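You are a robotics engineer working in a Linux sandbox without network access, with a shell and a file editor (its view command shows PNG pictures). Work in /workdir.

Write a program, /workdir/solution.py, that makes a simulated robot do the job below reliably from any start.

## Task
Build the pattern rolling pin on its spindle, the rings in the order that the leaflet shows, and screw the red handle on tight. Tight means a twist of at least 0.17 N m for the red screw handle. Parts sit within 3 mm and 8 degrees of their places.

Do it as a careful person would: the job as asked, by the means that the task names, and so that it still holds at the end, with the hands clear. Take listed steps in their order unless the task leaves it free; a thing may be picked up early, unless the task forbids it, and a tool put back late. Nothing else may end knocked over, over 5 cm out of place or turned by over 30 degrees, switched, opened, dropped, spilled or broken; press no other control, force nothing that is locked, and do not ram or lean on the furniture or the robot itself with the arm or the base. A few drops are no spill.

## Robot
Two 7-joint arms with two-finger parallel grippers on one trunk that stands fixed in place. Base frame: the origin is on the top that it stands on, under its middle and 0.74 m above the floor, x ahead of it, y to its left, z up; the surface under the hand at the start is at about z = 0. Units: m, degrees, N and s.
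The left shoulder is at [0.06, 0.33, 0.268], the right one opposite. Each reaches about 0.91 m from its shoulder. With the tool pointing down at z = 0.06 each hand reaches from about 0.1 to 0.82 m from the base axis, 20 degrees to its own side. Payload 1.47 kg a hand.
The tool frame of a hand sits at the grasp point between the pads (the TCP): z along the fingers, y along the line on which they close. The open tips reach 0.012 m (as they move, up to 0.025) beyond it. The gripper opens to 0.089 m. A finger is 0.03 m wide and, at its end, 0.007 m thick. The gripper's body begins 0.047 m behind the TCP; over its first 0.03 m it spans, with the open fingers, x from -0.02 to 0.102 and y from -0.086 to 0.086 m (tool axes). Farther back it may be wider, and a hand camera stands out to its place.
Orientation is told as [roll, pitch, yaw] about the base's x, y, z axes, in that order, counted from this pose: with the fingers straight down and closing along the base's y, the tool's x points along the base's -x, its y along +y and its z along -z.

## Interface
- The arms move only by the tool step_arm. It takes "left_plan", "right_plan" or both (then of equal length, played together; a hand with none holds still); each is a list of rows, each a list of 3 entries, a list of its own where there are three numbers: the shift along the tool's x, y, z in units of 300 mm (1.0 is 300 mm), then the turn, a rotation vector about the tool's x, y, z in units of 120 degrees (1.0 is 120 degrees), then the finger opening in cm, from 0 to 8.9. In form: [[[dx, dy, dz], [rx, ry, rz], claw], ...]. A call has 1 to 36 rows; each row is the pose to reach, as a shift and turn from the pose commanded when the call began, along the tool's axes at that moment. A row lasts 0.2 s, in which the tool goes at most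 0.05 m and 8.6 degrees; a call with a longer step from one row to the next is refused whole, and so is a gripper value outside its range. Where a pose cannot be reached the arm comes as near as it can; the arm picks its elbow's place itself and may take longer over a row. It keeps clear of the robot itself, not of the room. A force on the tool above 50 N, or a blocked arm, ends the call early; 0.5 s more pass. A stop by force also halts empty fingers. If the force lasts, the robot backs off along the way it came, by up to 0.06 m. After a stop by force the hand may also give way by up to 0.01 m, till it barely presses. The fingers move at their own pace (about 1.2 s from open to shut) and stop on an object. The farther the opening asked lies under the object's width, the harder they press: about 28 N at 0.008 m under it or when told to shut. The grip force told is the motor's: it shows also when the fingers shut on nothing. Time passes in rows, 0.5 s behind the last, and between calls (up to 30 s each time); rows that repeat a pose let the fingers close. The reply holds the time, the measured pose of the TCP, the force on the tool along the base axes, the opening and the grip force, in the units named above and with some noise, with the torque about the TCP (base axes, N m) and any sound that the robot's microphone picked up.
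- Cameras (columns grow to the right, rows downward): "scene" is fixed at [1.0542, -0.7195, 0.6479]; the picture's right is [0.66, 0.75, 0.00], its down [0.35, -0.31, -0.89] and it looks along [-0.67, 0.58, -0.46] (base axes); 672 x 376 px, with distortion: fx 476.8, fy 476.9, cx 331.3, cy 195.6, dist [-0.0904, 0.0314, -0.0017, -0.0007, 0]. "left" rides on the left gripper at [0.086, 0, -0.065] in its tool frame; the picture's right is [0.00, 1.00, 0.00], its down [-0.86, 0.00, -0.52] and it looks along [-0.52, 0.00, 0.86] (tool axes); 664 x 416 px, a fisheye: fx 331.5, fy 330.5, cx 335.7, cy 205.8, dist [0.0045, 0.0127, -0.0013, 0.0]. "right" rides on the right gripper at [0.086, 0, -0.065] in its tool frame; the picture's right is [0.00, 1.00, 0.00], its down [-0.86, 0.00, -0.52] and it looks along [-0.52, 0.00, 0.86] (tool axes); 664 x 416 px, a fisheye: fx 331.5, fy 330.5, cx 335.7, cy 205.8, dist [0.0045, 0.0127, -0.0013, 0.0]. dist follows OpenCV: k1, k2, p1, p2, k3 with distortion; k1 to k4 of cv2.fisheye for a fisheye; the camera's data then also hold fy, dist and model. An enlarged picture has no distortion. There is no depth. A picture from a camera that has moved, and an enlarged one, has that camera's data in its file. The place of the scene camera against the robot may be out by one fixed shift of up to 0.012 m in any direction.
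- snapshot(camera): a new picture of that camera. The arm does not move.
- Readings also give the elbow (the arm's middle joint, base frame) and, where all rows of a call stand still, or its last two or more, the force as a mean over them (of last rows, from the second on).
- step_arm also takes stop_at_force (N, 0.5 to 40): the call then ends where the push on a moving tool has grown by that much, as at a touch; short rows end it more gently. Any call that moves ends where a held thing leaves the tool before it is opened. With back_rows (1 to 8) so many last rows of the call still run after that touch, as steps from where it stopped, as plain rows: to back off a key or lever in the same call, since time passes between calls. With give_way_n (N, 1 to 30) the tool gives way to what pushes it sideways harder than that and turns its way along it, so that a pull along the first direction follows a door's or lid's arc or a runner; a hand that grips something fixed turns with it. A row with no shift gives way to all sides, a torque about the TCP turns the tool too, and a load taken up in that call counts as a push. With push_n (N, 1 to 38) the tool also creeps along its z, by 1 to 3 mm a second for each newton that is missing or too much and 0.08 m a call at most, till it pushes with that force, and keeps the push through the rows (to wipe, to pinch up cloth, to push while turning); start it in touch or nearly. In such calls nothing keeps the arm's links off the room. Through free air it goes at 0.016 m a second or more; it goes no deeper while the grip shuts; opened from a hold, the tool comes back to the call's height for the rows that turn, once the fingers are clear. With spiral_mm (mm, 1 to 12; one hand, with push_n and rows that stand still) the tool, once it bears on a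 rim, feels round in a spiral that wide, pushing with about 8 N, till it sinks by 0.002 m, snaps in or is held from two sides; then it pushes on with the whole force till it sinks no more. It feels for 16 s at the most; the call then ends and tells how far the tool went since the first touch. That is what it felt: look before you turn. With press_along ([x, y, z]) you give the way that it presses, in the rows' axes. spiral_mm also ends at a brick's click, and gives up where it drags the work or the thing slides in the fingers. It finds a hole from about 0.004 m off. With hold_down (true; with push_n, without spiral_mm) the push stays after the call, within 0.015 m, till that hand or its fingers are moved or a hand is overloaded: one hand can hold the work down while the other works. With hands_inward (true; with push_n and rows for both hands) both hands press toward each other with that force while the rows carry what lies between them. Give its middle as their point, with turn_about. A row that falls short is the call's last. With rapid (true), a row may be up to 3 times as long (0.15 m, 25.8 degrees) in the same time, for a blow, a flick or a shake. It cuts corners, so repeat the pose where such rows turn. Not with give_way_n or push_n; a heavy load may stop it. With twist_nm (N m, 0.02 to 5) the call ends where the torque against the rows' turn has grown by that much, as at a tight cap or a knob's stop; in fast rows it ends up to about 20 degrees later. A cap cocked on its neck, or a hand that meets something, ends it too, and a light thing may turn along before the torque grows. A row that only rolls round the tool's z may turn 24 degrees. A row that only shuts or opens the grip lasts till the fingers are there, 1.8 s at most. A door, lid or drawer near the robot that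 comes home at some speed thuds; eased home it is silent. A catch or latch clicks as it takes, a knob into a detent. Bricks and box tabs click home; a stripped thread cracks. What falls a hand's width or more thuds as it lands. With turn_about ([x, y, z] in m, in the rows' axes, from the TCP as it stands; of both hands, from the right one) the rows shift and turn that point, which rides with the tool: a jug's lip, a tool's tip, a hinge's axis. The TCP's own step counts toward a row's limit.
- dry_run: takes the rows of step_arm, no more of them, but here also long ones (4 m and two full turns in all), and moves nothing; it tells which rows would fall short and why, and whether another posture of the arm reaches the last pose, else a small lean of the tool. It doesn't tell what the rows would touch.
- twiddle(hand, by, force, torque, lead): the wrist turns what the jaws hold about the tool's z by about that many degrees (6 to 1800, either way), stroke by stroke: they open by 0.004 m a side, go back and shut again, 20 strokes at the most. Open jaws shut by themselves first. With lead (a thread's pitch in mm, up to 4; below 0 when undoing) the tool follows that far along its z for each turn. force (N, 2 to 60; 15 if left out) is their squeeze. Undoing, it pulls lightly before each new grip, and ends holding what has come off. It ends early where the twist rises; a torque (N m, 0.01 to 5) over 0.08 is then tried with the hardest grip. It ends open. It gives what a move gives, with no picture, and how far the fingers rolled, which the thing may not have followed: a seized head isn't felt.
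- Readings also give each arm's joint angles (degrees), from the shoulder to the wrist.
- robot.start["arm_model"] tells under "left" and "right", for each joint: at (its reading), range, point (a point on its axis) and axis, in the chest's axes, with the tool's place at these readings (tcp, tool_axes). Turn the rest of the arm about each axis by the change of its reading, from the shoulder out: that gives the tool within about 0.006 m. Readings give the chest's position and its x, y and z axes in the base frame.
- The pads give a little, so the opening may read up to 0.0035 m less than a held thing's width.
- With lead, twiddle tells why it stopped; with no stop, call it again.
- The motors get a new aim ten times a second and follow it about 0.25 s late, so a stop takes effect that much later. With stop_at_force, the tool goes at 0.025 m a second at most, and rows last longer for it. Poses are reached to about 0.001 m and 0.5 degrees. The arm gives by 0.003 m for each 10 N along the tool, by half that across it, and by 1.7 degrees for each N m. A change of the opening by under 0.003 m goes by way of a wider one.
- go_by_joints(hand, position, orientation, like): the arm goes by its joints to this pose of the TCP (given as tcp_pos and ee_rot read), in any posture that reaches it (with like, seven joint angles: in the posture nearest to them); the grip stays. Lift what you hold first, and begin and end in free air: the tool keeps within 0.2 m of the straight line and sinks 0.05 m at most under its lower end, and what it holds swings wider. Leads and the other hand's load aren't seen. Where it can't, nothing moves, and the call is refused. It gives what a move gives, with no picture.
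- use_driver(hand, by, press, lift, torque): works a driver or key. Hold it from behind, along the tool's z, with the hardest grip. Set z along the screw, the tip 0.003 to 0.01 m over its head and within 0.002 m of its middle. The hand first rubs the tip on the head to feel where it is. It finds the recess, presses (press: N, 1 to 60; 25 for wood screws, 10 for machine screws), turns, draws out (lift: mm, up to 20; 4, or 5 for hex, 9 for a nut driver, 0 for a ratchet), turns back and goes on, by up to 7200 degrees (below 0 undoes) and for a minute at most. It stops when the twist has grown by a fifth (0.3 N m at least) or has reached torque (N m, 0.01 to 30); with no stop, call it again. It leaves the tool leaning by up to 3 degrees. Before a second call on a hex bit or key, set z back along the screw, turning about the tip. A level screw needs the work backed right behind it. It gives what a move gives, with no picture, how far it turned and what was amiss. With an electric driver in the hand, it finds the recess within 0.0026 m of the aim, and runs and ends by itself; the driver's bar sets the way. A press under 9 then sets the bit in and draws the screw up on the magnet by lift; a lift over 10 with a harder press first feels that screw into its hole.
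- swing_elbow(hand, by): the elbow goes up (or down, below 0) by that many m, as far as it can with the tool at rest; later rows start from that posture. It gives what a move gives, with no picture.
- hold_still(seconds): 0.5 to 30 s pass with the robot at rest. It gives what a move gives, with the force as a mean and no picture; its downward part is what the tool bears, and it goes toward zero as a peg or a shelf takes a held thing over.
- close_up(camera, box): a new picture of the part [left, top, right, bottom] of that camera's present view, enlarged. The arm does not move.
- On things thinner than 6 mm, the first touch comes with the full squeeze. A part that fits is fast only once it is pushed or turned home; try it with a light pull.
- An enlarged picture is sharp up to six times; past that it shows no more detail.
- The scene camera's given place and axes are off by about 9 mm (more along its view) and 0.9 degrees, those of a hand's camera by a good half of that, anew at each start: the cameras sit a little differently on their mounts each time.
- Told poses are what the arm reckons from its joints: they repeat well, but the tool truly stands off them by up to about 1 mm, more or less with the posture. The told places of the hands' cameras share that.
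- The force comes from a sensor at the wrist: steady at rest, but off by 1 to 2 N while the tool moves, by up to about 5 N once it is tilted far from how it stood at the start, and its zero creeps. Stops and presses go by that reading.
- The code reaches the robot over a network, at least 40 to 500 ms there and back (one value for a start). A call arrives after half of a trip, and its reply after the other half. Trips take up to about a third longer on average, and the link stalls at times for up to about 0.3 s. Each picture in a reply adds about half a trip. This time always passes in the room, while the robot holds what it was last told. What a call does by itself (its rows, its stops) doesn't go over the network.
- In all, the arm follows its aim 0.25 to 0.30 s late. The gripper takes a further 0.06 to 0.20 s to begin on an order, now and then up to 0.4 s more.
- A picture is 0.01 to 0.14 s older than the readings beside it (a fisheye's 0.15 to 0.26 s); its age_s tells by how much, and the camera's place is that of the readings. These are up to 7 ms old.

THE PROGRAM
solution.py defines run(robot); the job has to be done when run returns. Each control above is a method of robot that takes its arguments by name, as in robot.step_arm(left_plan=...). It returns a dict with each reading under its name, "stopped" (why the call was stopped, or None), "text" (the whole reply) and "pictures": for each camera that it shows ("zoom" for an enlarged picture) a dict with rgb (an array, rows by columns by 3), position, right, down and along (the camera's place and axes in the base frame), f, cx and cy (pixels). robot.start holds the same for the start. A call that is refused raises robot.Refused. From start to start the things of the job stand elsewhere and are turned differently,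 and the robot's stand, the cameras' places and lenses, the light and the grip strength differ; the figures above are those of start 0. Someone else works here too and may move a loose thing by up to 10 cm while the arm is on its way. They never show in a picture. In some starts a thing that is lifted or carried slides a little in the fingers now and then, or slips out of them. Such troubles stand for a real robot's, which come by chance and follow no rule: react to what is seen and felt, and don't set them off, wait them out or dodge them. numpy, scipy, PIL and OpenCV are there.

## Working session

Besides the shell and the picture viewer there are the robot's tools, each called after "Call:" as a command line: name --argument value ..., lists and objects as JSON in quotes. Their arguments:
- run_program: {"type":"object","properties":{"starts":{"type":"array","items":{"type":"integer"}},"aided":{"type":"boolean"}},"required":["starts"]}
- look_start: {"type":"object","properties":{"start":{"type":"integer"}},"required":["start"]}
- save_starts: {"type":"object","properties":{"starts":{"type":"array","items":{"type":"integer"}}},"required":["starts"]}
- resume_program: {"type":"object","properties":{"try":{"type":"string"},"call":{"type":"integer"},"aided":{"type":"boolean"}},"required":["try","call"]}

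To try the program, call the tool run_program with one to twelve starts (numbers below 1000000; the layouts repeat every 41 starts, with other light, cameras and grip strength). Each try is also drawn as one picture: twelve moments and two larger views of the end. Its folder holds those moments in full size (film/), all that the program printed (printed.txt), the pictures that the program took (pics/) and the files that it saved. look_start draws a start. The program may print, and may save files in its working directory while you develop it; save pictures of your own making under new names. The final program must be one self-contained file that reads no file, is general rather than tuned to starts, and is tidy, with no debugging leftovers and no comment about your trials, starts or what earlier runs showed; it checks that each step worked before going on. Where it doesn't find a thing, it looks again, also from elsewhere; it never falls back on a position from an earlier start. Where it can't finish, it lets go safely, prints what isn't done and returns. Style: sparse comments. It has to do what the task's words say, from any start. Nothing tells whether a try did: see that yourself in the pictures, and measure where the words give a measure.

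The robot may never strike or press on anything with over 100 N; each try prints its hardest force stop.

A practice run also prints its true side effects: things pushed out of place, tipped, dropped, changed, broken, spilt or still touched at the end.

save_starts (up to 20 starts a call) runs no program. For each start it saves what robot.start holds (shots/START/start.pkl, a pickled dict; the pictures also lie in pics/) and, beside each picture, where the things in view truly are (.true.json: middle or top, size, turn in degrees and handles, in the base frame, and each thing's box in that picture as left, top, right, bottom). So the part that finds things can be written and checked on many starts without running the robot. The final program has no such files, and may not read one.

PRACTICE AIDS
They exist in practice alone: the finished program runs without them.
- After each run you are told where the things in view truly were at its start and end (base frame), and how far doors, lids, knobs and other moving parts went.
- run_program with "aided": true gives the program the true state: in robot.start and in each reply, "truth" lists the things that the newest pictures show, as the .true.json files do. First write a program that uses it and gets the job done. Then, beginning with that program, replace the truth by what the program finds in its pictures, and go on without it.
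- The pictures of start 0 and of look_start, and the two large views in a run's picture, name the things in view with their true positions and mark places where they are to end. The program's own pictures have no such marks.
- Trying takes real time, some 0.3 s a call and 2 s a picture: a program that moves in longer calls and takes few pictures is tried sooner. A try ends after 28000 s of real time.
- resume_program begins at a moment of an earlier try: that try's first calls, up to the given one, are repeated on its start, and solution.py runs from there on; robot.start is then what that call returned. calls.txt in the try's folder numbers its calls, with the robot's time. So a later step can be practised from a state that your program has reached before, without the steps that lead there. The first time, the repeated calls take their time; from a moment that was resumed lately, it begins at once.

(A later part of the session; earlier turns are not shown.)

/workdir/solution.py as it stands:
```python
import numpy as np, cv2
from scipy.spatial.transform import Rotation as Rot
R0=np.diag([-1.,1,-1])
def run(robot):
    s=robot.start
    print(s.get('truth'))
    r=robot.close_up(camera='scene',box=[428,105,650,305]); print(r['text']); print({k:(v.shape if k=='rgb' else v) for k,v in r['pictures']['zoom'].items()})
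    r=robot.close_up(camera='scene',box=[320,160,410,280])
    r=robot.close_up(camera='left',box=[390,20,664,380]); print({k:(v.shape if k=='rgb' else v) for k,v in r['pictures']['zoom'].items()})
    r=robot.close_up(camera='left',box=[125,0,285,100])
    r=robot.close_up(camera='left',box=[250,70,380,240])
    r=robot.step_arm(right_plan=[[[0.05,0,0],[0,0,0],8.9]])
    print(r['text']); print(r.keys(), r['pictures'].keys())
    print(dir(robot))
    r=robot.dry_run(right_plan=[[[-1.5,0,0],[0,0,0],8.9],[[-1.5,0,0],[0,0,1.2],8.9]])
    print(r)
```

Call:
run_program --starts '[0]' --aided true

```text
start 0: the program ran to its end; ended at 4 s after 7 calls; force stops 0; side effects: none; picture: runs/004_start0/film.png
truly, at the start (base frame, m): green leaf ring middle [0.349, -0.172, 0.009], turned 146.0 degrees; white spacer middle [0.331, 0.157, 0.005], turned 89.0 degrees; yellow dot ring middle [0.491, 0.014, 0.009], turned -90.0 degrees; white spacer middle [0.517, -0.164, 0.005], turned -156.0 degrees; red diamond ring middle [0.652, 0.073, 0.009], turned 160.0 degrees; white spacer middle [0.294, 0.073, 0.005], turned -77.0 degrees; blue stripe ring middle [0.254, -0.303, 0.009], turned -106.0 degrees; white spacer middle [0.665, -0.054, 0.005], turned -64.0 degrees; brown cross ring middle [0.227, -0.138, 0.009], turned -100.0 degrees; wooden end disc middle [0.377, 0.059, 0.005], turned -117.0 degrees; red screw handle middle [0.561, 0.018, 0.028], turned -75.0 degrees; square spindle middle [0.4, -0.07, 0.123], turned 0.0 degrees; pin leaflet middle [0.607, 0.266, 0.133], turned -4.0 degrees
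truly, at the end (base frame, m): green leaf ring middle [0.349, -0.172, 0.009], turned 146.0 degrees; white spacer middle [0.331, 0.157, 0.005], turned 89.0 degrees; yellow dot ring middle [0.491, 0.014, 0.009], turned -90.0 degrees; white spacer middle [0.517, -0.164, 0.005], turned -156.0 degrees; red diamond ring middle [0.652, 0.073, 0.009], turned 160.0 degrees; white spacer middle [0.294, 0.073, 0.005], turned -77.0 degrees; blue stripe ring middle [0.254, -0.303, 0.009], turned -106.0 degrees; white spacer middle [0.665, -0.054, 0.005], turned -64.0 degrees; brown cross ring middle [0.227, -0.138, 0.009], turned -100.0 degrees; wooden end disc middle [0.377, 0.059, 0.005], turned -117.0 degrees; red screw handle middle [0.561, 0.018, 0.028], turned -75.0 degrees; square spindle middle [0.4, -0.07, 0.123], turned 0.0 degrees; pin leaflet middle [0.607, 0.266, 0.133], turned -4.0 degrees
'__lt__', '__module__', '__ne__', '__new__', '__reduce__', '__reduce_ex__', '__repr__', '__setattr__', '__sizeof__', '__static_attributes__', '__str__', '__subclasshook__', '__weakref__', '_answer', '_n', 'start']
{'stopped': None, 'text': 'right hand would fall short: row 1, 2 (row 1: joint 1 at its end (1 is at the shoulder); short by 0.171 m and 0.0 degrees; no clear posture reaches the last pose from here)', 'right hand would fall short': 'row 1, 2 (row 1: joint 1 at its end (1 is at the shoulder); short by 0.171 m and 0.0 degrees; no clear posture reaches the last pose from here)', 'truth': [{'name': 'green leaf ring', 'centre': [0.349, -0.172, 0.009], 'size': [0.055, 0.055, 0.018], 'yaw': 146.0, 'tilt': 0, 'foot_top_z': [0.0, 0.018]}, {'name': 'white spacer', 'centre': [0.331, 0.157, 0.005], 'size': [0.036, 0.036, 0.01], 'yaw': 89.0, 'tilt': 0, 'foot_top_z': [0.0, 0.01]}, {'name':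 'yellow dot ring', 'centre': [0.491, 0.014, 0.009], 'size': [0.055, 0.055, 0.018], 'yaw': -90.0, 'tilt': 0, 'foot_top_z': [0.0, 0.018]}, {'name': 'white spacer', 'centre': [0.517, -0.164, 0.005], 'size': [0.036, 0.036, 0.01], 'yaw': -156.0, 'tilt': 0, 'foot_top_z': [0.0, 0.01]}, {'name': 'red diamond ring', 'centre': [0.652, 0.073, 0.009], 'size': [0.055, 0.055, 0.018], 'yaw': 160.0, 'tilt': 0, 'foot_top_z': [0.0, 0.018]}, {'name': 'white spacer', 'centre': [0.294, 0.073, 0.005], 'size': [0.036, 0.036, 0.01], 'yaw': -77.0, 'tilt': 0, 'foot_top_z': [0.0, 0.01]}, {'name': 'blue stripe ring', 'centre': [0.254, -0.303, 0.009], 'size': [0.055, 0.055, 0.018], 'yaw': -106.0, 'tilt': 0, 'foot_top_z': [0.0, 0.018]}, {'name': 'white spacer', 'centre': [0.665, -0.054, 0.005], 'size': [0.036, 0.036, 0.01], 'yaw': -64.0, 'tilt': 0, 'foot_top_z': [0.0, 0.01]}, {'name': 'brown cross ring', 'centre': [0.227, -0.138, 0.009], 'size': [0.055, 0.055, 0.018], 'yaw': -100.0, 'tilt': 0, 'foot_top_z': [0.0, 0.018]}, {'name': 'wooden end disc', 'centre': [0.377, 0.059, 0.005], 'size': [0.048, 0.048, 0.01], 'yaw': -117.0, 'tilt': 0, 'foot_top_z': [0.0, 0.01]}, {'name': 'red screw handle', 'centre': [0.561, 0.018, 0.028], 'size': [0.024, 0.024, 0.055], 'yaw': -75.0, 'tilt': 0, 'foot_top_z': [0.0, 0.055]}, {'name': 'square spindle', 'centre': [0.4, -0.07, 0.123], 'size': [0.048, 0.048, 0.221], 'yaw': 0.0, 'tilt': 0, 'foot_top_z': [0.012, 0.233]}, {'name': 'pin leaflet', 'centre': [0.607, 0.266, 0.133], 'size': [0.42, 0.193, 0.265], 'yaw': -4.0, 'tilt': 0, 'foot_top_z': [0.0, 0.265]}], 'pictures': {}}
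```

```bash
cd /workdir; ls -R runs/004_start0; cat runs/004_start0/calls.txt; cut -c1-1500 runs/004_start0/printed.txt | tail -n +2
```

```text
runs/004_start0:
calls.txt
film
film.png
pics
printed.txt
solution.py

runs/004_start0/film:
00_0s.png
01_0s.png
02_0s.png
03_0s.png
04_0s.png
05_0s.png
06_4s.png
07_4s.png
08_4s.png
09_4s.png
10_4s.png
11_4s.png

runs/004_start0/pics:
000_left.json
000_left.png
000_right.json
000_right.png
000_scene.json
000_scene.png
001_zoom.json
001_zoom.png
002_zoom.json
002_zoom.png
003_zoom.json
003_zoom.png
004_zoom.json
004_zoom.png
005_zoom.json
005_zoom.png
1 0.2 s close_up
2 0.6 s close_up
3 1.1 s close_up
4 1.7 s close_up
5 2.1 s close_up
6 3.3 s step_arm
7 3.6 s dry_run
1.81 times; it has an f, cx and cy of its own
{'position': array([ 1.0542, -0.7195,  0.6479]), 'right': array([0.657 , 0.7539, 0.    ]), 'down': array([ 0.3502, -0.3052, -0.8856]), 'along': array([-0.6676,  0.5818, -0.4645]), 'f': 863.8, 'cx': 11.7, 'cy': 169.8, 'age_s': 0.094, 'rgb': (378, 672, 3)}
{'position': array([0.4007, 0.0621, 0.4287]), 'right': array([ 8.e-04,  1.e+00, -1.e-03]), 'down': array([ 8.559e-01, -2.000e-04,  5.171e-01]), 'along': array([ 0.5171, -0.0012, -0.8559]), 'f': 345.5, 'cx': -2.0, 'cy': 346.5, 'age_s': 0.207, 'rgb': (664, 664, 3)}
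clock: 3.3
left_tcp_pos: [0.4867, 0.0614, 0.3639]
left_ee_rot: [0.0, 0.0, 0.0]
left_contact_force: [0.1, -0.4, 0.0]
left_torque: [0.06, 0.02, 0.0]
left_grip_width: 0.0888
left_grip_force: 0.0
left_joint angles: [16.2, 6.0, 17.3, 87.7, -1.8, 86.5, -146.5]
left_elbow: [0.1328, 0.293, 0.5538]
right_tcp_pos: [0.4141, -0.2393, 0.3414]
right_ee_rot: [0.0, 0.0, -0.1]
right_contact_force: [-0.3, -0.2, 0.2]
right_torque: [0.03, -0.02, 0.01]
right_grip_width: 0.0888
right_grip_force: 0.1
right_joint angles: [89.9, -44.4, -50.4, 117.5, -32.7, 93.8, -133.2]
right_elbow: [0.1, -0.5111, 0.5009]
right joints allow a turn about the tool's z of: [340.0, -80.0]
chest position: [0.0, -0.0, 0.2682]
chest axes: [[1.0, 0.0, 0.0], [0.0, 1.0, 0.0], [0.0, 0.0, 1.0]]
dict_keys(['stopped', 'text', 'clock', 'left_tcp_pos', 'left_ee_rot', 'left_contact_force', 'left_torque', 'left_grip_width', 'left_grip_force', 'left_joint angles', 'left_elbow', 'right_tcp_pos', 'right_ee_rot', 'right_contact_force', 'right_torque', 'right_grip_width', 'right_grip_force', 'right_joint angles', 'right_elbow', "right joints allow a turn about the tool's z of", 'chest position', 'chest axes', 'truth', 'pictures']) dict_keys([])
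['Refused', '__class__', '__delattr__', '__dict__', '__dir__', '__doc__', '__eq__', '__firstlineno__', '__format__', '__ge__', '__getattr__', '__getattribute__', '__getstate__', '__gt__', '__hash__', '__init__', '__init_subclass__', '__le__', '__lt__', '__module__', '__ne__', '__new__', '__reduce__', '__reduce_ex__', '__repr__', '__setattr__', '__sizeof__', '__static_attributes__', '__str__', '__subclasshook__', '__weakref__', '_answer', '_n', 'start']
{'stopped': None, 'text': 'right hand would fall short: row 1, 2 (row 1: joint 1 at its end (1 is at the shoulder); short by 0.171 m and 0.0 degrees; no clear posture reaches the last pose from here)', 'right hand would fall short': 'row 1, 2 (row 1: joint 1 at its end (1 is at the shoulder); short by 0.171 m and 0.0 degrees; no clear posture reaches the last pose from here)', 'truth': [{'name': 'green leaf ring', 'centre': [0.349, -0.172, 0.009], 'size': [0.055, 0.055, 0.018], 'yaw': 146.0, 'tilt': 0, 'foot_top_z': [0.0, 0.018]}, {'name': 'white spacer', 'centre': [0.331, 0.157, 0.005], 'size': [0.036, 0.036, 0.01], 'yaw': 89.0, 'tilt': 0, 'foot_top_z': [0.0, 0.01]}, {'name': 'yellow dot ring', 'centre': [0.491, 0.014, 0.009], 'size': [0.055, 0.055, 0.018], 'yaw': -90.0, 'tilt': 0, 'foot_top_z': [0.0, 0.018]}, {'name': 'white spacer', 'centre': [0.517, -0.164, 0.005], 'size': [0.036, 0.036, 0.01], 'yaw': -156.0, 'tilt': 0, 'foot_top_z': [0.0, 0.01]}, {'name': 'red diamond ring', 'centre': [0.652, 0.073, 0.009], 'size': [0.055, 0.055, 0.018], 'yaw': 160.0, 'tilt': 0, 'foot_top_z': [0.0, 0.018]}, {'name': 'white spacer', 'centre': [0.294, 0.073, 0.005], 'size': [0.036, 0.036, 0.01], 'yaw': -77.0, 'tilt': 0, 'foot_top_z': [0.0, 0.01]}, {'name': 'blue stripe ring', 'centre': [0.254, -0.303, 0.009], 'size': [0.055, 0.055, 0.018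], 'yaw': -106.0, 'tilt': 0, 'foot_top_z': [0.0, 0.018]}, {'name': 'white spacer', 'centre': [0.665, -0.054, 0.005], 'size': [0.036, 0.036, 0.01], 'yaw': -
```

View /workdir/runs/004_start0/pics/001_zoom.png

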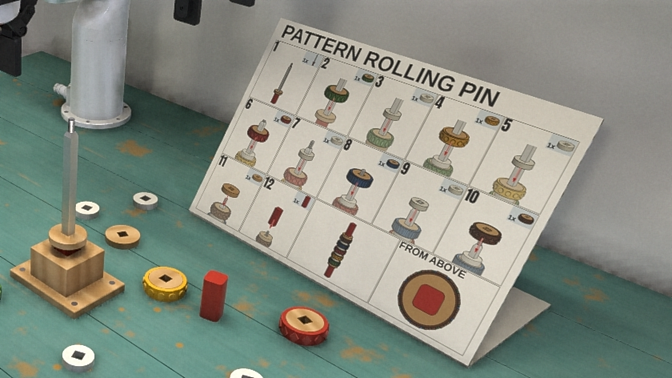

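View /workdir/runs/004_start0/pics/002_zoom.png

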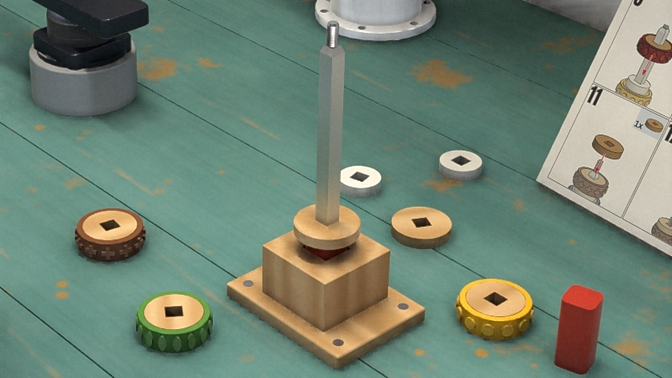

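View /workdir/runs/004_start0/pics/003_zoom.png

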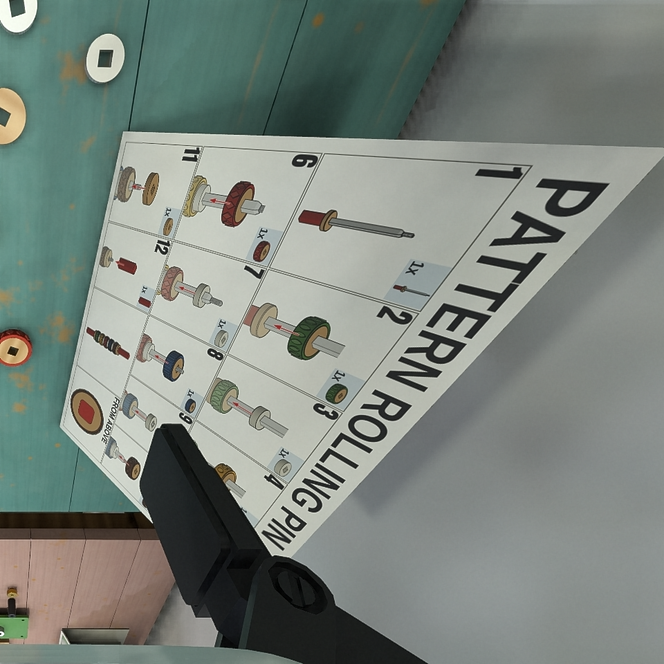

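View /workdir/runs/004_start0/pics/004_zoom.png

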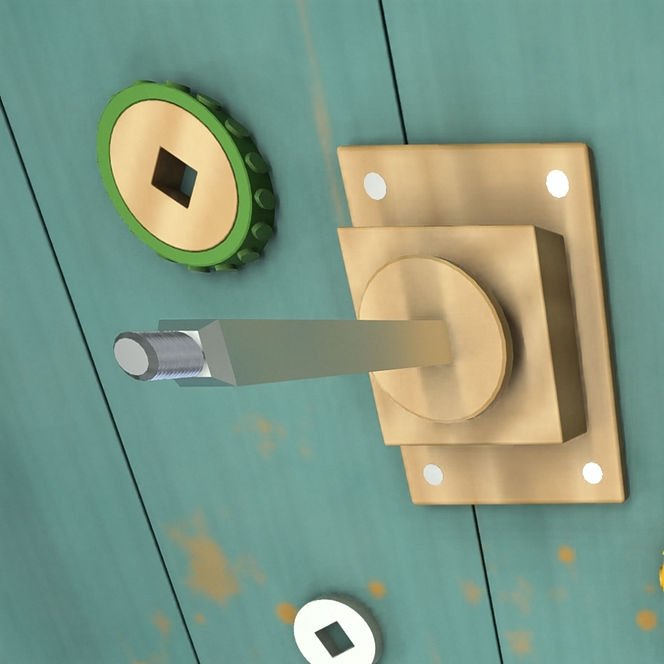

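View /workdir/runs/004_start0/pics/005_zoom.png

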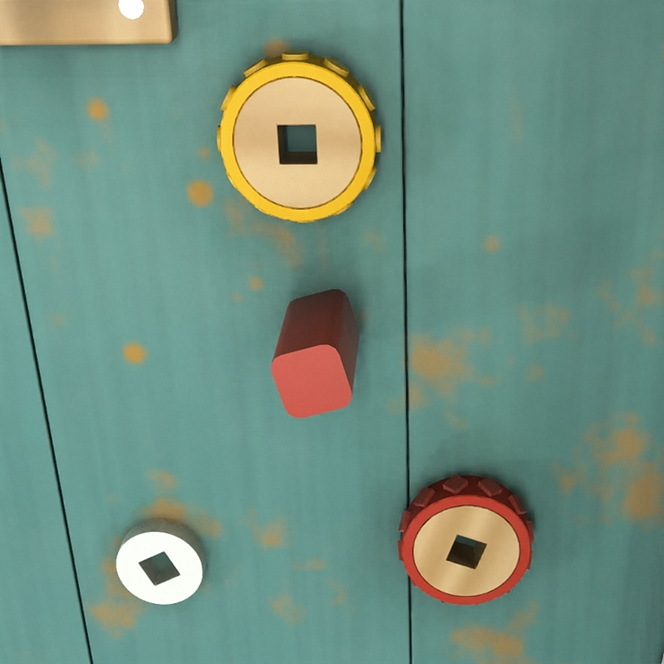

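View /workdir/runs/004_start0/film.png

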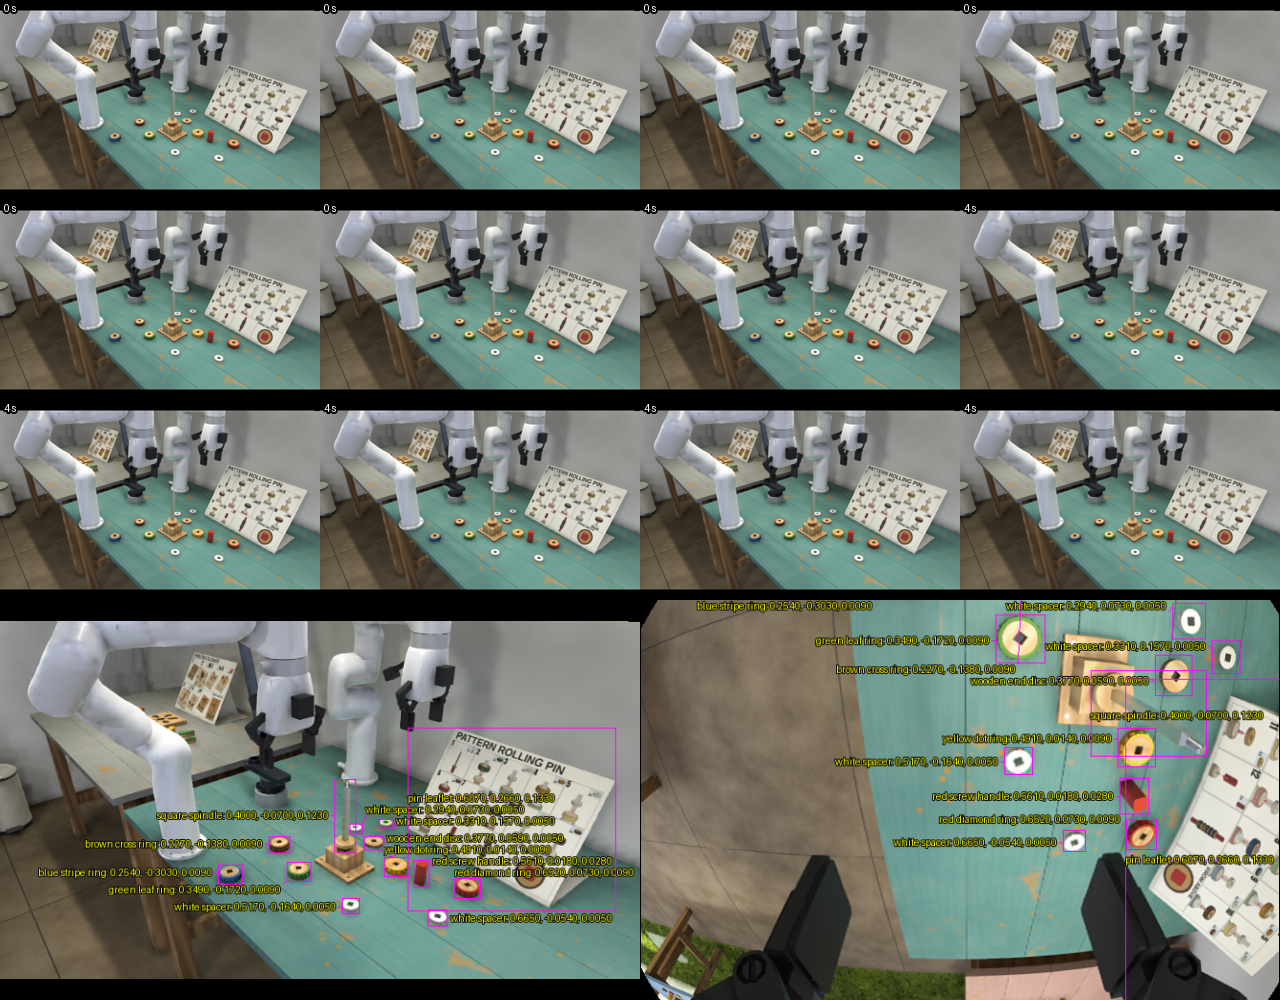

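```bash
cd /workdir; cat > lay2.py <<'E'
import json,pickle,numpy as np,cv2
def things(s):
    th={}
    for c in ['scene','left','right']:
        for t in json.load(open(f'/workdir/shots/{s}/pics/000_{c}.true.json'))['things']:
            th[(t['name'],tuple(t['centre']))]=t
    return list(th.values())
if __name__=='__main__':
  for s in range(40):
    th=things(s)
    d=pickle.load(open(f'shots/{s}/start.pkl','rb'))
    o=[t for t in th if 'spindle' not in t['name'] and 'leaflet' not in t['name']]
    L=np.array(d['arm_model']['left']['point'][0][:2]);R=np.array(d['arm_model']['right']['point'][0][:2])
    out=[]
    for t in o:
        p=np.array(t['centre'][:2]); dl=np.linalg.norm(p-L); dr=np.linalg.norm(p-R); d0=np.linalg.norm(p)
        if min(dl,dr)>0.68 or min(dl,dr)<0.2 or d0<0.16: out.append('%s%s L%.2f R%.2f'%(t['name'][:9],p,dl,dr))
    print(s,L,R,d['chest position'][2],d['left_tcp_pos'],d['right_tcp_pos'],d['left_ee_rot'][2],d['right_ee_rot'][2],out)
E
python3 lay2.py
```

```text
0 [0.06 0.33] [ 0.06 -0.33] 0.2682 [0.4867, 0.0614, 0.364] [0.4294, -0.239, 0.3419] 0.0 0.0 ['blue stri[ 0.254 -0.303] L0.66 R0.20']
1 [0.06 0.33] [ 0.06 -0.33] 0.2681 [0.3722, 0.1234, 0.3432] [0.3784, -0.2663, 0.355] 0.2 0.0 ['white spa[ 0.827 -0.153] L0.91 R0.79', 'red diamo[ 0.748 -0.078] L0.80 R0.73']
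2 [0.06 0.33] [ 0.06 -0.33] 0.2679 [0.3836, 0.0785, 0.3945] [0.3602, -0.1545, 0.3311] 0.0 -0.1 []
3 [0.06 0.33] [ 0.06 -0.33] 0.268 [0.3767, 0.1071, 0.3628] [0.3682, -0.2798, 0.314] 0.0 0.0 ['yellow do[0.776 0.04 ] L0.77 R0.81']
4 [0.06 0.33] [ 0.06 -0.33] 0.2679 [0.3792, 0.0986, 0.4027] [0.3336, -0.2059, 0.4208] 0.0 -0.2 ['white spa[ 0.741 -0.019] L0.77 R0.75', 'white spa[ 0.79  -0.172] L0.89 R0.75', 'red screw[ 0.665 -0.012] L0.69 R0.68']
5 [0.06 0.33] [ 0.06 -0.33] 0.268 [0.3557, 0.1649, 0.3387] [0.3382, -0.198, 0.3925] 0.1 0.0 ['white spa[ 0.696 -0.074] L0.75 R0.69', 'wooden en[0.115 0.016] L0.32 R0.35']
6 [0.06 0.33] [ 0.06 -0.33] 0.2681 [0.3596, 0.1543, 0.3956] [0.3457, -0.1843, 0.3848] -0.2 -0.1 ['white spa[ 0.856 -0.139] L0.92 R0.82', 'white spa[ 0.75  -0.025] L0.78 R0.75']
7 [0.06 0.33] [ 0.06 -0.33] 0.2681 [0.38, 0.0958, 0.4072] [0.3586, -0.1571, 0.4021] 0.1 0.0 ['white spa[0.825 0.102] L0.80 R0.88', 'red diamo[ 0.847 -0.072] L0.88 R0.83', 'brown cro[0.701 0.071] L0.69 R0.76']
8 [0.06 0.33] [ 0.06 -0.33] 0.2681 [0.3716, 0.1226, 0.3208] [0.3492, -0.1783, 0.3937] -0.2 -0.2 ['white spa[ 0.687 -0.018] L0.72 R0.70']
9 [0.06 0.33] [ 0.06 -0.33] 0.268 [0.3467, 0.182, 0.3691] [0.3649, -0.1423, 0.3634] 0.0 -0.1 ['yellow do[0.75  0.015] L0.76 R0.77']
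10 [0.06 0.33] [ 0.06 -0.33] 0.2679 [0.375, 0.4627, 0.3532] [0.4632, 0.003, 0.3256] 0.0 0.0 ['white spa[0.011 0.09 ] L0.24 R0.42', 'red diamo[0.109 0.184] L0.15 R0.52', 'wooden en[0.103 0.097] L0.24 R0.43']
11 [0.06 0.33] [ 0.06 -0.33] 0.2681 [0.3725, 0.1207, 0.3785] [0.3725, -0.1207, 0.3664] -0.1 -0.1 ['wooden en[ 0.833 -0.014] L0.85 R0.84', 'red screw[ 0.731 -0.026] L0.76 R0.74']
12 [0.06 0.33] [ 0.06 -0.33] 0.2682 [0.3747, 0.1148, 0.3868] [0.3812, -0.2619, 0.3137] 0.1 0.0 []
13 [0.06 0.33] [ 0.06 -0.33] 0.2681 [0.3681, 0.1343, 0.3725] [0.3381, -0.1982, 0.3454] 0.0 -0.1 ['wooden en[ 0.804 -0.096] L0.86 R0.78']
14 [0.06 0.33] [ 0.06 -0.33] 0.2681 [0.3799, 0.0923, 0.3866] [0.3256, -0.2186, 0.3608] -0.1 -0.1 ['red screw[0.737 0.002] L0.75 R0.75']
15 [0.06 0.33] [ 0.06 -0.33] 0.2681 [0.3733, 0.119, 0.35] [0.3477, -0.1806, 0.3836] -0.1 -0.1 ['white spa[ 0.677 -0.013] L0.71 R0.69', 'red screw[ 0.779 -0.051] L0.81 R0.77']
16 [0.06 0.33] [ 0.06 -0.33] 0.2681 [0.3782, 0.0998, 0.3653] [0.3396, -0.1948, 0.4083] -0.1 0.0 ['white spa[0.158 0.024] L0.32 R0.37', 'white spa[ 0.72  -0.123] L0.80 R0.69']
17 [0.06 0.33] [ 0.06 -0.33] 0.2681 [0.3848, 0.0739, 0.3248] [0.396, -0.2404, 0.3203] -0.1 -0.1 ['white spa[ 0.211 -0.274] L0.62 R0.16', 'white spa[ 0.105 -0.158] L0.49 R0.18']
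18 [0.06 0.33] [ 0.06 -0.33] 0.2678 [0.3817, 0.0865, 0.386] [0.4048, -0.28, 0.4202] -0.1 0.0 ['white spa[ 0.7  -0.03] L0.73 R0.71']
19 [0.06 0.33] [ 0.06 -0.33] 0.2681 [0.3701, 0.1281, 0.3746] [0.3365, -0.2005, 0.3615] 0.0 0.0 ['yellow do[ 0.736 -0.106] L0.80 R0.71']
20 [0.06 0.33] [ 0.06 -0.33] 0.2682 [0.357, 0.4315, 0.4134] [0.4628, -0.0101, 0.3852] 0.0 -0.1 ['white spa[0.136 0.081] L0.26 R0.42', 'wooden en[0.191 0.323] L0.13 R0.67', 'red screw[ 0.105 -0.053] L0.39 R0.28']
21 [0.06 0.33] [ 0.06 -0.33] 0.268 [0.3165, 0.0478, 0.4175] [0.4246, -0.2705, 0.396] -0.1 0.0 ['yellow do[ 0.736 -0.08 ] L0.79 R0.72', 'white spa[ 0.712 -0.001] L0.73 R0.73']
22 [0.06 0.33] [ 0.06 -0.33] 0.2681 [0.3801, 0.096, 0.3725] [0.3288, -0.2132, 0.368] 0.0 -0.1 ['white spa[ 0.138 -0.026] L0.36 R0.31']
23 [0.06 0.33] [ 0.06 -0.33] 0.2682 [0.3504, 0.1742, 0.4015] [0.3561, -0.1626, 0.3508] 0.0 0.0 ['blue stri[ 0.151 -0.051] L0.39 R0.29', 'white spa[ 0.171 -0.242] L0.58 R0.14', 'red screw[ 0.237 -0.27 ] L0.63 R0.19']
24 [0.06 0.33] [ 0.06 -0.33] 0.2681 [0.3648, 0.143, 0.3436] [0.4251, -0.2462, 0.3928] 0.1 -0.1 ['green lea[0.072 0.169] L0.16 R0.50', 'white spa[0.193 0.189] L0.19 R0.54', 'yellow do[ 0.175 -0.252] L0.59 R0.14', 'red diamo[0.132 0.057] L0.28 R0.39', 'white spa[0.173 0.379] L0.12 R0.72', 'red screw[ 0.119 -0.092] L0.43 R0.25']
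25 [0.06 0.33] [ 0.06 -0.33] 0.268 [0.3615, 0.2888, 0.4057] [0.3914, -0.016, 0.4087] 0.0 0.0 ['white spa[ 0.08  -0.104] L0.43 R0.23', 'blue stri[0.134 0.161] L0.18 R0.50', 'white spa[ 0.133 -0.164] L0.50 R0.18', 'brown cro[0.24  0.297] L0.18 R0.65']
26 [0.06 0.33] [ 0.06 -0.33] 0.268 [0.3575, 0.1595, 0.3174] [0.3522, -0.1709, 0.3621] -0.1 0.0 ['white spa[ 0.754 -0.102] L0.82 R0.73', 'red diamo[0.703 0.035] L0.71 R0.74']
27 [0.06 0.33] [ 0.06 -0.33] 0.2679 [0.3662, 0.1385, 0.3481] [0.3699, -0.1283, 0.3371] -0.1 -0.1 ['white spa[ 0.147 -0.178] L0.52 R0.18']
28 [0.06 0.33] [ 0.06 -0.33] 0.268 [0.3952, 0.3522, 0.4085] [0.3911, 0.0288, 0.4021] 0.0 0.0 ['red diamo[ 0.048 -0.206] L0.54 R0.12']
29 [0.06 0.33] [ 0.06 -0.33] 0.2679 [0.3183, 0.0352, 0.3654] [0.3171, -0.2291, 0.405] -0.1 -0.1 []
30 [0.06 0.33] [ 0.06 -0.33] 0.2679 [0.3714, 0.3792, 0.4107] [0.4621, 0.0117, 0.3566] 0.0 0.1 ['brown cro[0.115 0.234] L0.11 R0.57']
31 [0.06 0.33] [ 0.06 -0.33] 0.268 [0.4558, 0.078, 0.3787] [0.3189, -0.2279, 0.3773] -0.1 -0.1 ['white spa[ 0.145 -0.013] L0.35 R0.33', 'blue stri[ 0.219 -0.248] L0.60 R0.18']
32 [0.06 0.33] [ 0.06 -0.33] 0.2682 [0.3885, 0.0504, 0.2902] [0.3455, -0.3081, 0.409] 0.0 0.3 ['green lea[ 0.158 -0.007] L0.35 R0.34', 'white spa[0.731 0.015] L0.74 R0.75']
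33 [0.06 0.33] [ 0.06 -0.33] 0.2679 [0.3753, 0.1125, 0.3893] [0.3355, -0.2009, 0.3484] 0.0 0.0 ['white spa[0.765 0.051] L0.76 R0.80']
34 [0.06 0.33] [ 0.06 -0.33] 0.268 [0.3699, 0.2783, 0.3197] [0.4619, -0.0288, 0.3445] 0.0 0.1 ['green lea[0.087 0.116] L0.22 R0.45', 'white spa[0.096 0.426] L0.10 R0.76', 'red diamo[ 0.109 -0.172] L0.50 R0.17', 'blue stri[0.205 0.345] L0.15 R0.69', 'white spa[0.089 0.023] L0.31 R0.35', 'wooden en[0.187 0.479] L0.20 R0.82']
35 [0.06 0.33] [ 0.06 -0.33] 0.268 [0.3838, 0.0753, 0.3781] [0.3363, -0.2001, 0.3672] 0.0 0.0 ['white spa[ 0.732 -0.134] L0.82 R0.70', 'red screw[ 0.736 -0.04 ] L0.77 R0.74']
36 [0.06 0.33] [ 0.06 -0.33] 0.2681 [0.3642, 0.144, 0.3897] [0.4216, -0.1919, 0.3169] 0.0 -0.1 []
37 [0.06 0.33] [ 0.06 -0.33] 0.2679 [0.3714, 0.125, 0.3578] [0.3457, -0.1836, 0.3913] 0.1 0.0 []
38 [0.06 0.33] [ 0.06 -0.33] 0.268 [0.4611, 0.04, 0.3584] [0.3398, -0.3154, 0.3783] 0.1 0.0 ['green lea[0.207 0.198] L0.20 R0.55', 'red diamo[ 0.046 -0.17 ] L0.50 R0.16', 'white spa[0.057 0.106] L0.22 R0.44', 'white spa[ 0.092 -0.008] L0.34 R0.32', 'brown cro[ 0.2   -0.229] L0.58 R0.17']
39 [0.06 0.33] [ 0.06 -0.33] 0.2681 [0.3777, 0.1018, 0.399] [0.3609, -0.1517, 0.3141] -0.1 0.0 ['white spa[ 0.137 -0.164] L0.50 R0.18']
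```

```bash
mkdir -p /workdir/dev; cd /workdir; cat > dev/base.py <<'E'
import numpy as np, cv2, pickle
from scipy.spatial.transform import Rotation as Rot
np.set_printoptions(precision=4,suppress=True,linewidth=200)
R0=np.diag([-1.,1,-1])
def toolR(yaw,tilt=0):
    # tilt>0: camera side up
    return Rot.from_euler('z',yaw,degrees=True).as_matrix()@R0@Rot.from_euler('y',tilt,degrees=True).as_matrix()
def project(pic,P):
    P=np.atleast_2d(P)-pic['position']
    c=P@np.array([pic['right'],pic['down'],pic['along']]).T
    f=pic['f'];fy=pic.get('fy',f)
    m=pic.get('model')
    if m=='fisheye':
        r=np.hypot(c[:,0],c[:,1])+1e-12; th=np.arctan2(r,c[:,2]); k=pic['dist']
        d=th*(1+k[0]*th**2+k[1]*th**4+k[2]*th**6+k[3]*th**8); x=c[:,0]/r*d;y=c[:,1]/r*d
    else:
        x=c[:,0]/c[:,2];y=c[:,1]/c[:,2]
        if m:
            k1,k2,p1,p2,k3=pic['dist'];r2=x*x+y*y;g=1+k1*r2+k2*r2**2+k3*r2**3
            x,y=x*g+2*p1*x*y+p2*(r2+2*x*x),y*g+p1*(r2+2*y*y)+2*p2*x*y
    return np.stack([f*x+pic['cx'],fy*y+pic['cy']],1)
class Arm:
    def __init__(s,robot,h):
        s.robot=robot;s.h=h;s.take(robot.start);s.cp,s.cR=s.p.copy(),s.R.copy();s.g=8.9
    def take(s,r):
        s.r=r;h=s.h
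        s.p=np.array(r[h+'_tcp_pos']);s.R=Rot.from_euler('xyz',r[h+'_ee_rot'],degrees=True).as_matrix()@R0
        s.q=np.array(r[h+'_joint angles']);s.F=np.array(r[h+'_contact_force']);s.T=np.array(r[h+'_torque']);s.w=r[h+'_grip_width']
        return r
    def sync(s): s.cp,s.cR=s.p.copy(),s.R.copy()
    def show(s,tag=''):
        r=s.r;print(tag,'t',r['clock'],'p',s.p,'err',(s.p-s.cp)*1000,'rerr',np.degrees(Rot.from_matrix(s.R@s.cR.T).as_rotvec()).round(2),'F',s.F,'T',s.T,'w',s.w,r[s.h+'_grip_force'],'q',s.q,'stop',r['stopped'],{k:v for k,v in r.items() if not k.startswith(('left_','right_','chest','text','clock','truth','pictures','stopped'))})
    def move(s,p=None,R=None,g=None,step=0.045,hold=0,tag=None,**kw):
        p=s.cp if p is None else np.array(p,float);R=s.cR if R is None else R
        if g is not None:s.g=g
        d=s.cR.T@(p-s.cp);w=np.degrees(Rot.from_matrix(s.cR.T@R).as_rotvec())
        n=int(max(1,np.ceil(np.linalg.norm(d)/step),np.ceil(np.linalg.norm(w)/8.3)))
        rows=[[(d*i/n/.3).tolist(),(w*i/n/120).tolist(),s.g] for i in list(range(1,n+1))+[n]*hold]
        r=s.take(s.robot.step_arm(**{s.h+'_plan':rows},**kw))
        s.cp,s.cR=p.copy(),R.copy()
        if tag is not None: s.show(tag)
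        if r['stopped'] or kw.get('push_n') or kw.get('give_way_n'): s.sync()
        return r
def zoom(robot,cam,pic,P,half):
    u=project(pic,P)[0]
    return robot.close_up(camera=cam,box=[float(u[0]-half),float(u[1]-half),float(u[0]+half),float(u[1]+half)])['pictures']['zoom']
def find(r,name): return [t for t in r['truth'] if name in t['name']]
E
cat > dev/e1.py <<'E'
def run(robot):
    A=Arm(robot,'right');B=Arm(robot,'left')
    sc=robot.start['pictures']['scene']
    B.move([0.35,0.25,0.45],tag='B')
    A.move([0.55,-0.25,0.33],tag='a')
    A.move(R=toolR(41),tag='b')
    zoom(robot,'scene',sc,A.p+[0,0,0.06],75)
    A.move(R=toolR(131),tag='c')
    zoom(robot,'scene',sc,A.p+[0,0,0.06],75)
    A.move(g=3.6,tag='c')
    zoom(robot,'scene',sc,A.p+[0,0,0.06],75)
    robot.snapshot(camera='right')
    A.move([0.4,-0.07,0.3],toolR(180),g=5.5,tag='d')
    A.move(hold=3,tag='hold')
    A.move([0.4,-0.07,0.12],step=0.01,stop_at_force=3,tag='probe')
    robot.snapshot(camera='right')
    zoom(robot,'scene',sc,A.p+[0,0,0.03],60)
    A.move([0.4,-0.07,0.3],tag='up')
    for p in [[0.6,-0.2,0.3],[0.3,-0.25,0.2],[0.25,-0.1,0.3],[0.2,0,0.3],[0.4,0.0,0.3]]:
        A.move(p,tag='mv'); A.move(hold=2,tag='  hold')
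    print(A.r['text'])
E
cat dev/base.py dev/e1.py > solution.py
```

```text
(no output)
```

Call:
run_program --starts '[0]' --aided true

```text
start 0: the program ran to its end; ended at 40 s after 25 calls; force stops 0; side effects: none; picture: runs/005_start0/film.png
truly, at the start (base frame, m): green leaf ring middle [0.349, -0.172, 0.009], turned 146.0 degrees; white spacer middle [0.331, 0.157, 0.005], turned 89.0 degrees; yellow dot ring middle [0.491, 0.014, 0.009], turned -90.0 degrees; white spacer middle [0.517, -0.164, 0.005], turned -156.0 degrees; red diamond ring middle [0.652, 0.073, 0.009], turned 160.0 degrees; white spacer middle [0.294, 0.073, 0.005], turned -77.0 degrees; blue stripe ring middle [0.254, -0.303, 0.009], turned -106.0 degrees; white spacer middle [0.665, -0.054, 0.005], turned -64.0 degrees; brown cross ring middle [0.227, -0.138, 0.009], turned -100.0 degrees; wooden end disc middle [0.377, 0.059, 0.005], turned -117.0 degrees; red screw handle middle [0.561, 0.018, 0.028], turned -75.0 degrees; square spindle middle [0.4, -0.07, 0.123], turned 0.0 degrees; pin leaflet middle [0.607, 0.266, 0.133], turned -4.0 degrees
truly, at the end (base frame, m): green leaf ring middle [0.349, -0.172, 0.009], turned 146.0 degrees; white spacer middle [0.331, 0.157, 0.005], turned 89.0 degrees; yellow dot ring middle [0.491, 0.014, 0.009], turned -90.0 degrees; white spacer middle [0.517, -0.164, 0.005], turned -156.0 degrees; red diamond ring middle [0.652, 0.073, 0.009], turned 160.0 degrees; white spacer middle [0.294, 0.073, 0.005], turned -77.0 degrees; blue stripe ring middle [0.254, -0.303, 0.009], turned -106.0 degrees; white spacer middle [0.665, -0.054, 0.005], turned -64.0 degrees; brown cross ring middle [0.227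, -0.138, 0.009], turned -100.0 degrees; wooden end disc middle [0.377, 0.059, 0.005], turned -117.0 degrees; red screw handle middle [0.561, 0.018, 0.028], turned -75.0 degrees; square spindle middle [0.4, -0.07, 0.123], turned 0.0 degrees; pin leaflet middle [0.607, 0.266, 0.133], turned -4.0 degrees
he shoulder); short by 0.025 m and 0.0 degrees)', "right joints allow a turn about the tool's z of": [350.0, 0.0]}
  hold t 34.5 p [ 0.5978 -0.1054  0.3142] err [347.8  -5.4  14.2] rerr [  -0.16    0.33 -127.4 ] F [ 0.  -0.1  0. ] T [ 0.02 -0.01  0.  ] w 0.0548 0.2 q [ 164.4  -76.5  -57.5   68.2  -88.1  124.9 -175.4] stop None {"right joints allow a turn about the tool's z of": [350.0, 0.0]}
mv t 35.5 p [ 0.5978 -0.1054  0.3143] err [ 397.8 -105.4   14.3] rerr [  -0.11    0.22 -127.4 ] F [ 0.  -0.2  0.1] T [0.01 0.   0.  ] w 0.0548 0.0 q [ 164.4  -76.5  -57.5   68.2  -88.1  124.9 -175.4] stop None {'right hand out of reach, approached as far as the arm can': 'row 1 (row 1: joint 7 at its end (1 is at the shoulder); short by 0.037 m and 0.0 degrees)', "right joints allow a turn about the tool's z of": [350.0, 0.0]}
  hold t 37.0 p [ 0.5978 -0.1054  0.3143] err [ 397.8 -105.4   14.3] rerr [  -0.11    0.22 -127.4 ] F [ 0.1 -0.1  0. ] T [0.01 0.01 0.  ] w 0.0548 0.1 q [ 164.4  -76.5  -57.5   68.2  -88.1  124.9 -175.4] stop None {"right joints allow a turn about the tool's z of": [350.0, 0.0]}
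mv t 38.8 p [ 0.4757 -0.264   0.3149] err [  75.7 -264.    14.9] rerr [   0.11    0.33 -127.5 ] F [-0.5  0.2  0.2] T [-0.03 -0.06  0.  ] w 0.0548 0.0 q [ 134.1  -90.5  -42.8  106.5  -73.5  134.7 -165.2] stop None {"right joints allow a turn about the tool's z of": [360.0, -10.0]}
  hold t 40.2 p [ 0.4759 -0.2641  0.3151] err [  75.9 -264.1   15.1] rerr [  -0.16    0.33 -127.4 ] F [0.  0.2 0.2] T [-0.02  0.    0.  ] w 0.0548 0.0 q [ 134.2  -90.3  -42.9  106.2  -73.4  134.9 -165.2] stop None {"right joints allow a turn about the tool's z of": [360.0, -10.0]}
clock: 40.2
left_tcp_pos: [0.3497, 0.2498, 0.4499]
left_ee_rot: [0.0, 0.0, 0.0]
left_contact_force: [0.4, -0.2, 0.0]
left_mean force: [0.23, -0.07, 0.19]
left_torque: [0.04, 0.05, 0.0]
left_grip_width: 0.0888
left_grip_force: 0.0
left_joint angles: [10.1, -28.8, 3.4, 106.9, 1.7, 101.9, -166.6]
left_elbow: [-0.0341, 0.3438, 0.5499]
right_tcp_pos: [0.4759, -0.2641, 0.3151]
right_ee_rot: [0.3, 0.0, 52.6]
right_contact_force: [0.0, 0.2, 0.2]
right_mean force: [-0.02, 0.04, 0.16]
right_torque: [-0.02, 0.0, 0.0]
right_grip_width: 0.0548
right_grip_force: 0.0
right_joint angles: [134.2, -90.3, -42.9, 106.2, -73.4, 134.9, -165.2]
right_elbow: [0.29, -0.5152, 0.3051]
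right joints allow a turn about the tool's z of: [360.0, -10.0]
chest position: [0.0, -0.0, 0.2682]
chest axes: [[1.0, 0.0, 0.0], [0.0, 1.0, 0.0], [0.0, 0.0, 1.0]]
```

```bash
cd /workdir; cut -c1-420 runs/005_start0/printed.txt | head -12; ls runs/005_start0/pics; python3 - <<'E'
import cv2,numpy as np,glob
f=sorted(glob.glob('/workdir/runs/005_start0/pics/*zoom.png'))
cv2.imwrite('/workdir/pics/m.png',np.vstack([np.hstack([cv2.imread(x) for x in f[i:i+2]]) for i in (0,2)]))
E
```

```text
B t 2.1 p [0.3493 0.2503 0.4497] err [-0.7  0.3 -0.3] rerr [-0.1 -0.1 -0. ] F [ 0.2 -0.2  0.2] T [ 0.03  0.04 -0.01] w 0.0888 0.0 q [  10.   -28.9    3.3  107.     1.7  101.9 -166.7] stop None {"left joints allow a turn about the tool's z of": [10.0, -360.0]}
a t 3.5 p [ 0.5499 -0.2497  0.3293] err [-0.1  0.3 -0.7] rerr [-0.1  0.3  0. ] F [0.2 0.4 0. ] T [-0.04  0.02  0.  ] w 0.0888 0.0 q [ 117.4  -34.3  -84.4   93.9  -34.    90.2 -145.8] stop None {"right joints allow a turn about the tool's z of": [340.0, -40.0]}
b t 5.3 p [ 0.5504 -0.25    0.3298] err [ 0.4  0.  -0.2] rerr [ 0.28 -0.02  0.  ] F [-0.2  0.   0. ] T [ 0.01 -0.02  0.  ] w 0.0888 0.1 q [ 123.4  -54.3  -72.2   91.9  -52.4  103.  -175.3] stop None {"right joints allow a turn about the tool's z of": [360.0, 0.0]}
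c t 7.0 p [ 0.5501 -0.2499  0.3293] err [ 0.1  0.1 -0.7] rerr [  0.1    0.11 -78.3 ] F [ 0.   0.  -0.3] T [-0.01 -0.01  0.01] w 0.0888 0.1 q [ 145.2  -86.8  -43.1   88.9  -86.2  136.8 -175.5] stop None {'right hand out of reach, approached as far as the arm can': 'row 2 (row 2: joint 7 at its end (1 is at the shoulder); short by 0.0 m and 5.0 degrees)', "right joints allow a turn about the tool's z of": [350.0, 0.0]}
c t 9.3 p [ 0.5505 -0.2504  0.3294] err [ 0.5 -0.4 -0.6] rerr [ -0.11  -0.   -78.3 ] F [0.2 0.  0.2] T [0.   0.02 0.  ] w 0.0355 0.1 q [ 145.3  -86.6  -43.3   88.8  -86.3  136.8 -175.6] stop None {"right joints allow a turn about the tool's z of": [350.0, 0.0]}
d t 11.8 p [ 0.5502 -0.2489  0.3287] err [ 150.2 -178.9   28.7] rerr [  -0.11   -0.06 -127.3 ] F [0.  0.  0.2] T [0. 0. 0.] w 0.0548 0.1 q [ 146.7  -87.9  -41.7   88.8  -88.1  138.5 -175.3] stop None {'right hand out of reach, approached as far as the arm can': 'row 1 (row 1: joint 7 at its end (1 is at the shoulder); short by 0.038 m and 8.0 degrees)', "right joints allow a turn about the tool's z of": [350.0, 0.0]}
hold t 13.4 p [ 0.5502 -0.2489  0.3287] err [ 150.2 -178.9   28.7] rerr [  -0.11   -0.06 -127.3 ] F [-0.1 -0.2  0. ] T [ 0.02 -0.02  0.  ] w 0.0548 0.1 q [ 146.7  -87.9  -41.7   88.9  -88.1  138.5 -175.3] stop None {"right joints allow a turn about the tool's z of": [350.0, 0.0]}
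probe t 21.4 p [ 0.5499 -0.2493  0.1492] err [ 149.9 -179.3   29.2] rerr [  -0.06   -0.17 -127.3 ] F [-0.1 -0.1  0.2] T [ 0.01 -0.01  0.  ] w 0.0548 0.1 q [ 128.5  -99.3  -64.9  111.1  -90.   116.7 -175.2] stop None {"right joints allow a turn about the tool's z of": [350.0, 0.0]}
up t 24.0 p [ 0.5501 -0.2493  0.3289] err [ 150.1 -179.3   28.9] rerr [   0.      0.28 -127.3 ] F [ 0.  -0.2 -0.2] T [ 0.03  0.   -0.01] w 0.0548 0.1 q [ 146.2  -87.7  -42.    88.9  -87.4  137.8 -175.3] stop None {"right joints allow a turn about the tool's z of": [350.0, 0.0]}
mv t 26.0 p [ 0.3256 -0.3295  0.3295] err [-274.4 -129.5   29.5] rerr [   0.22    0.11 -127.5 ] F [-0.1  0.1  0.1] T [-0.01  0.01  0.  ] w 0.0548 0.0 q [ 126.2  -99.6  -26.   124.8  -49.7  145.3 -145.7] stop None {"right joints allow a turn about the tool's z of": [360.0, -40.0]}
  hold t 27.4 p [ 0.3259 -0.3294  0.3295] err [-274.1 -129.4   29.5] rerr [  -0.16    0.33 -127.5 ] F [0.1 0.  0.3] T [0.   0.01 0.  ] w 0.0548 0.0 q [ 126.3  -99.5  -26.2  124.5  -49.6  145.3 -145.7] stop None {"right joints allow a turn about the tool's z of": [360.0, -40.0]}
mv t 29.9 p [ 0.468  -0.0599  0.2289] err [168.  190.1  28.9] rerr [  -0.44    0.06 -127.4 ] F [-0.4  0.   0.6] T [-0.01 -0.04  0.  ] w 0.0548 0.1 q [ 158.1  -94.6  -55.   104.7  -84.9  125.2 -149.5] stop None {"right joints allow a turn about the tool's z of": [330.0, -20.0]}
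000_left.json
000_left.png
000_right.json
000_right.png
000_scene.json
000_scene.png
005_zoom.json
005_zoom.png
007_zoom.json
007_zoom.png
009_zoom.json
009_zoom.png
010_right.json
010_right.png
016_right.json
016_right.png
017_zoom.json
017_zoom.png
```

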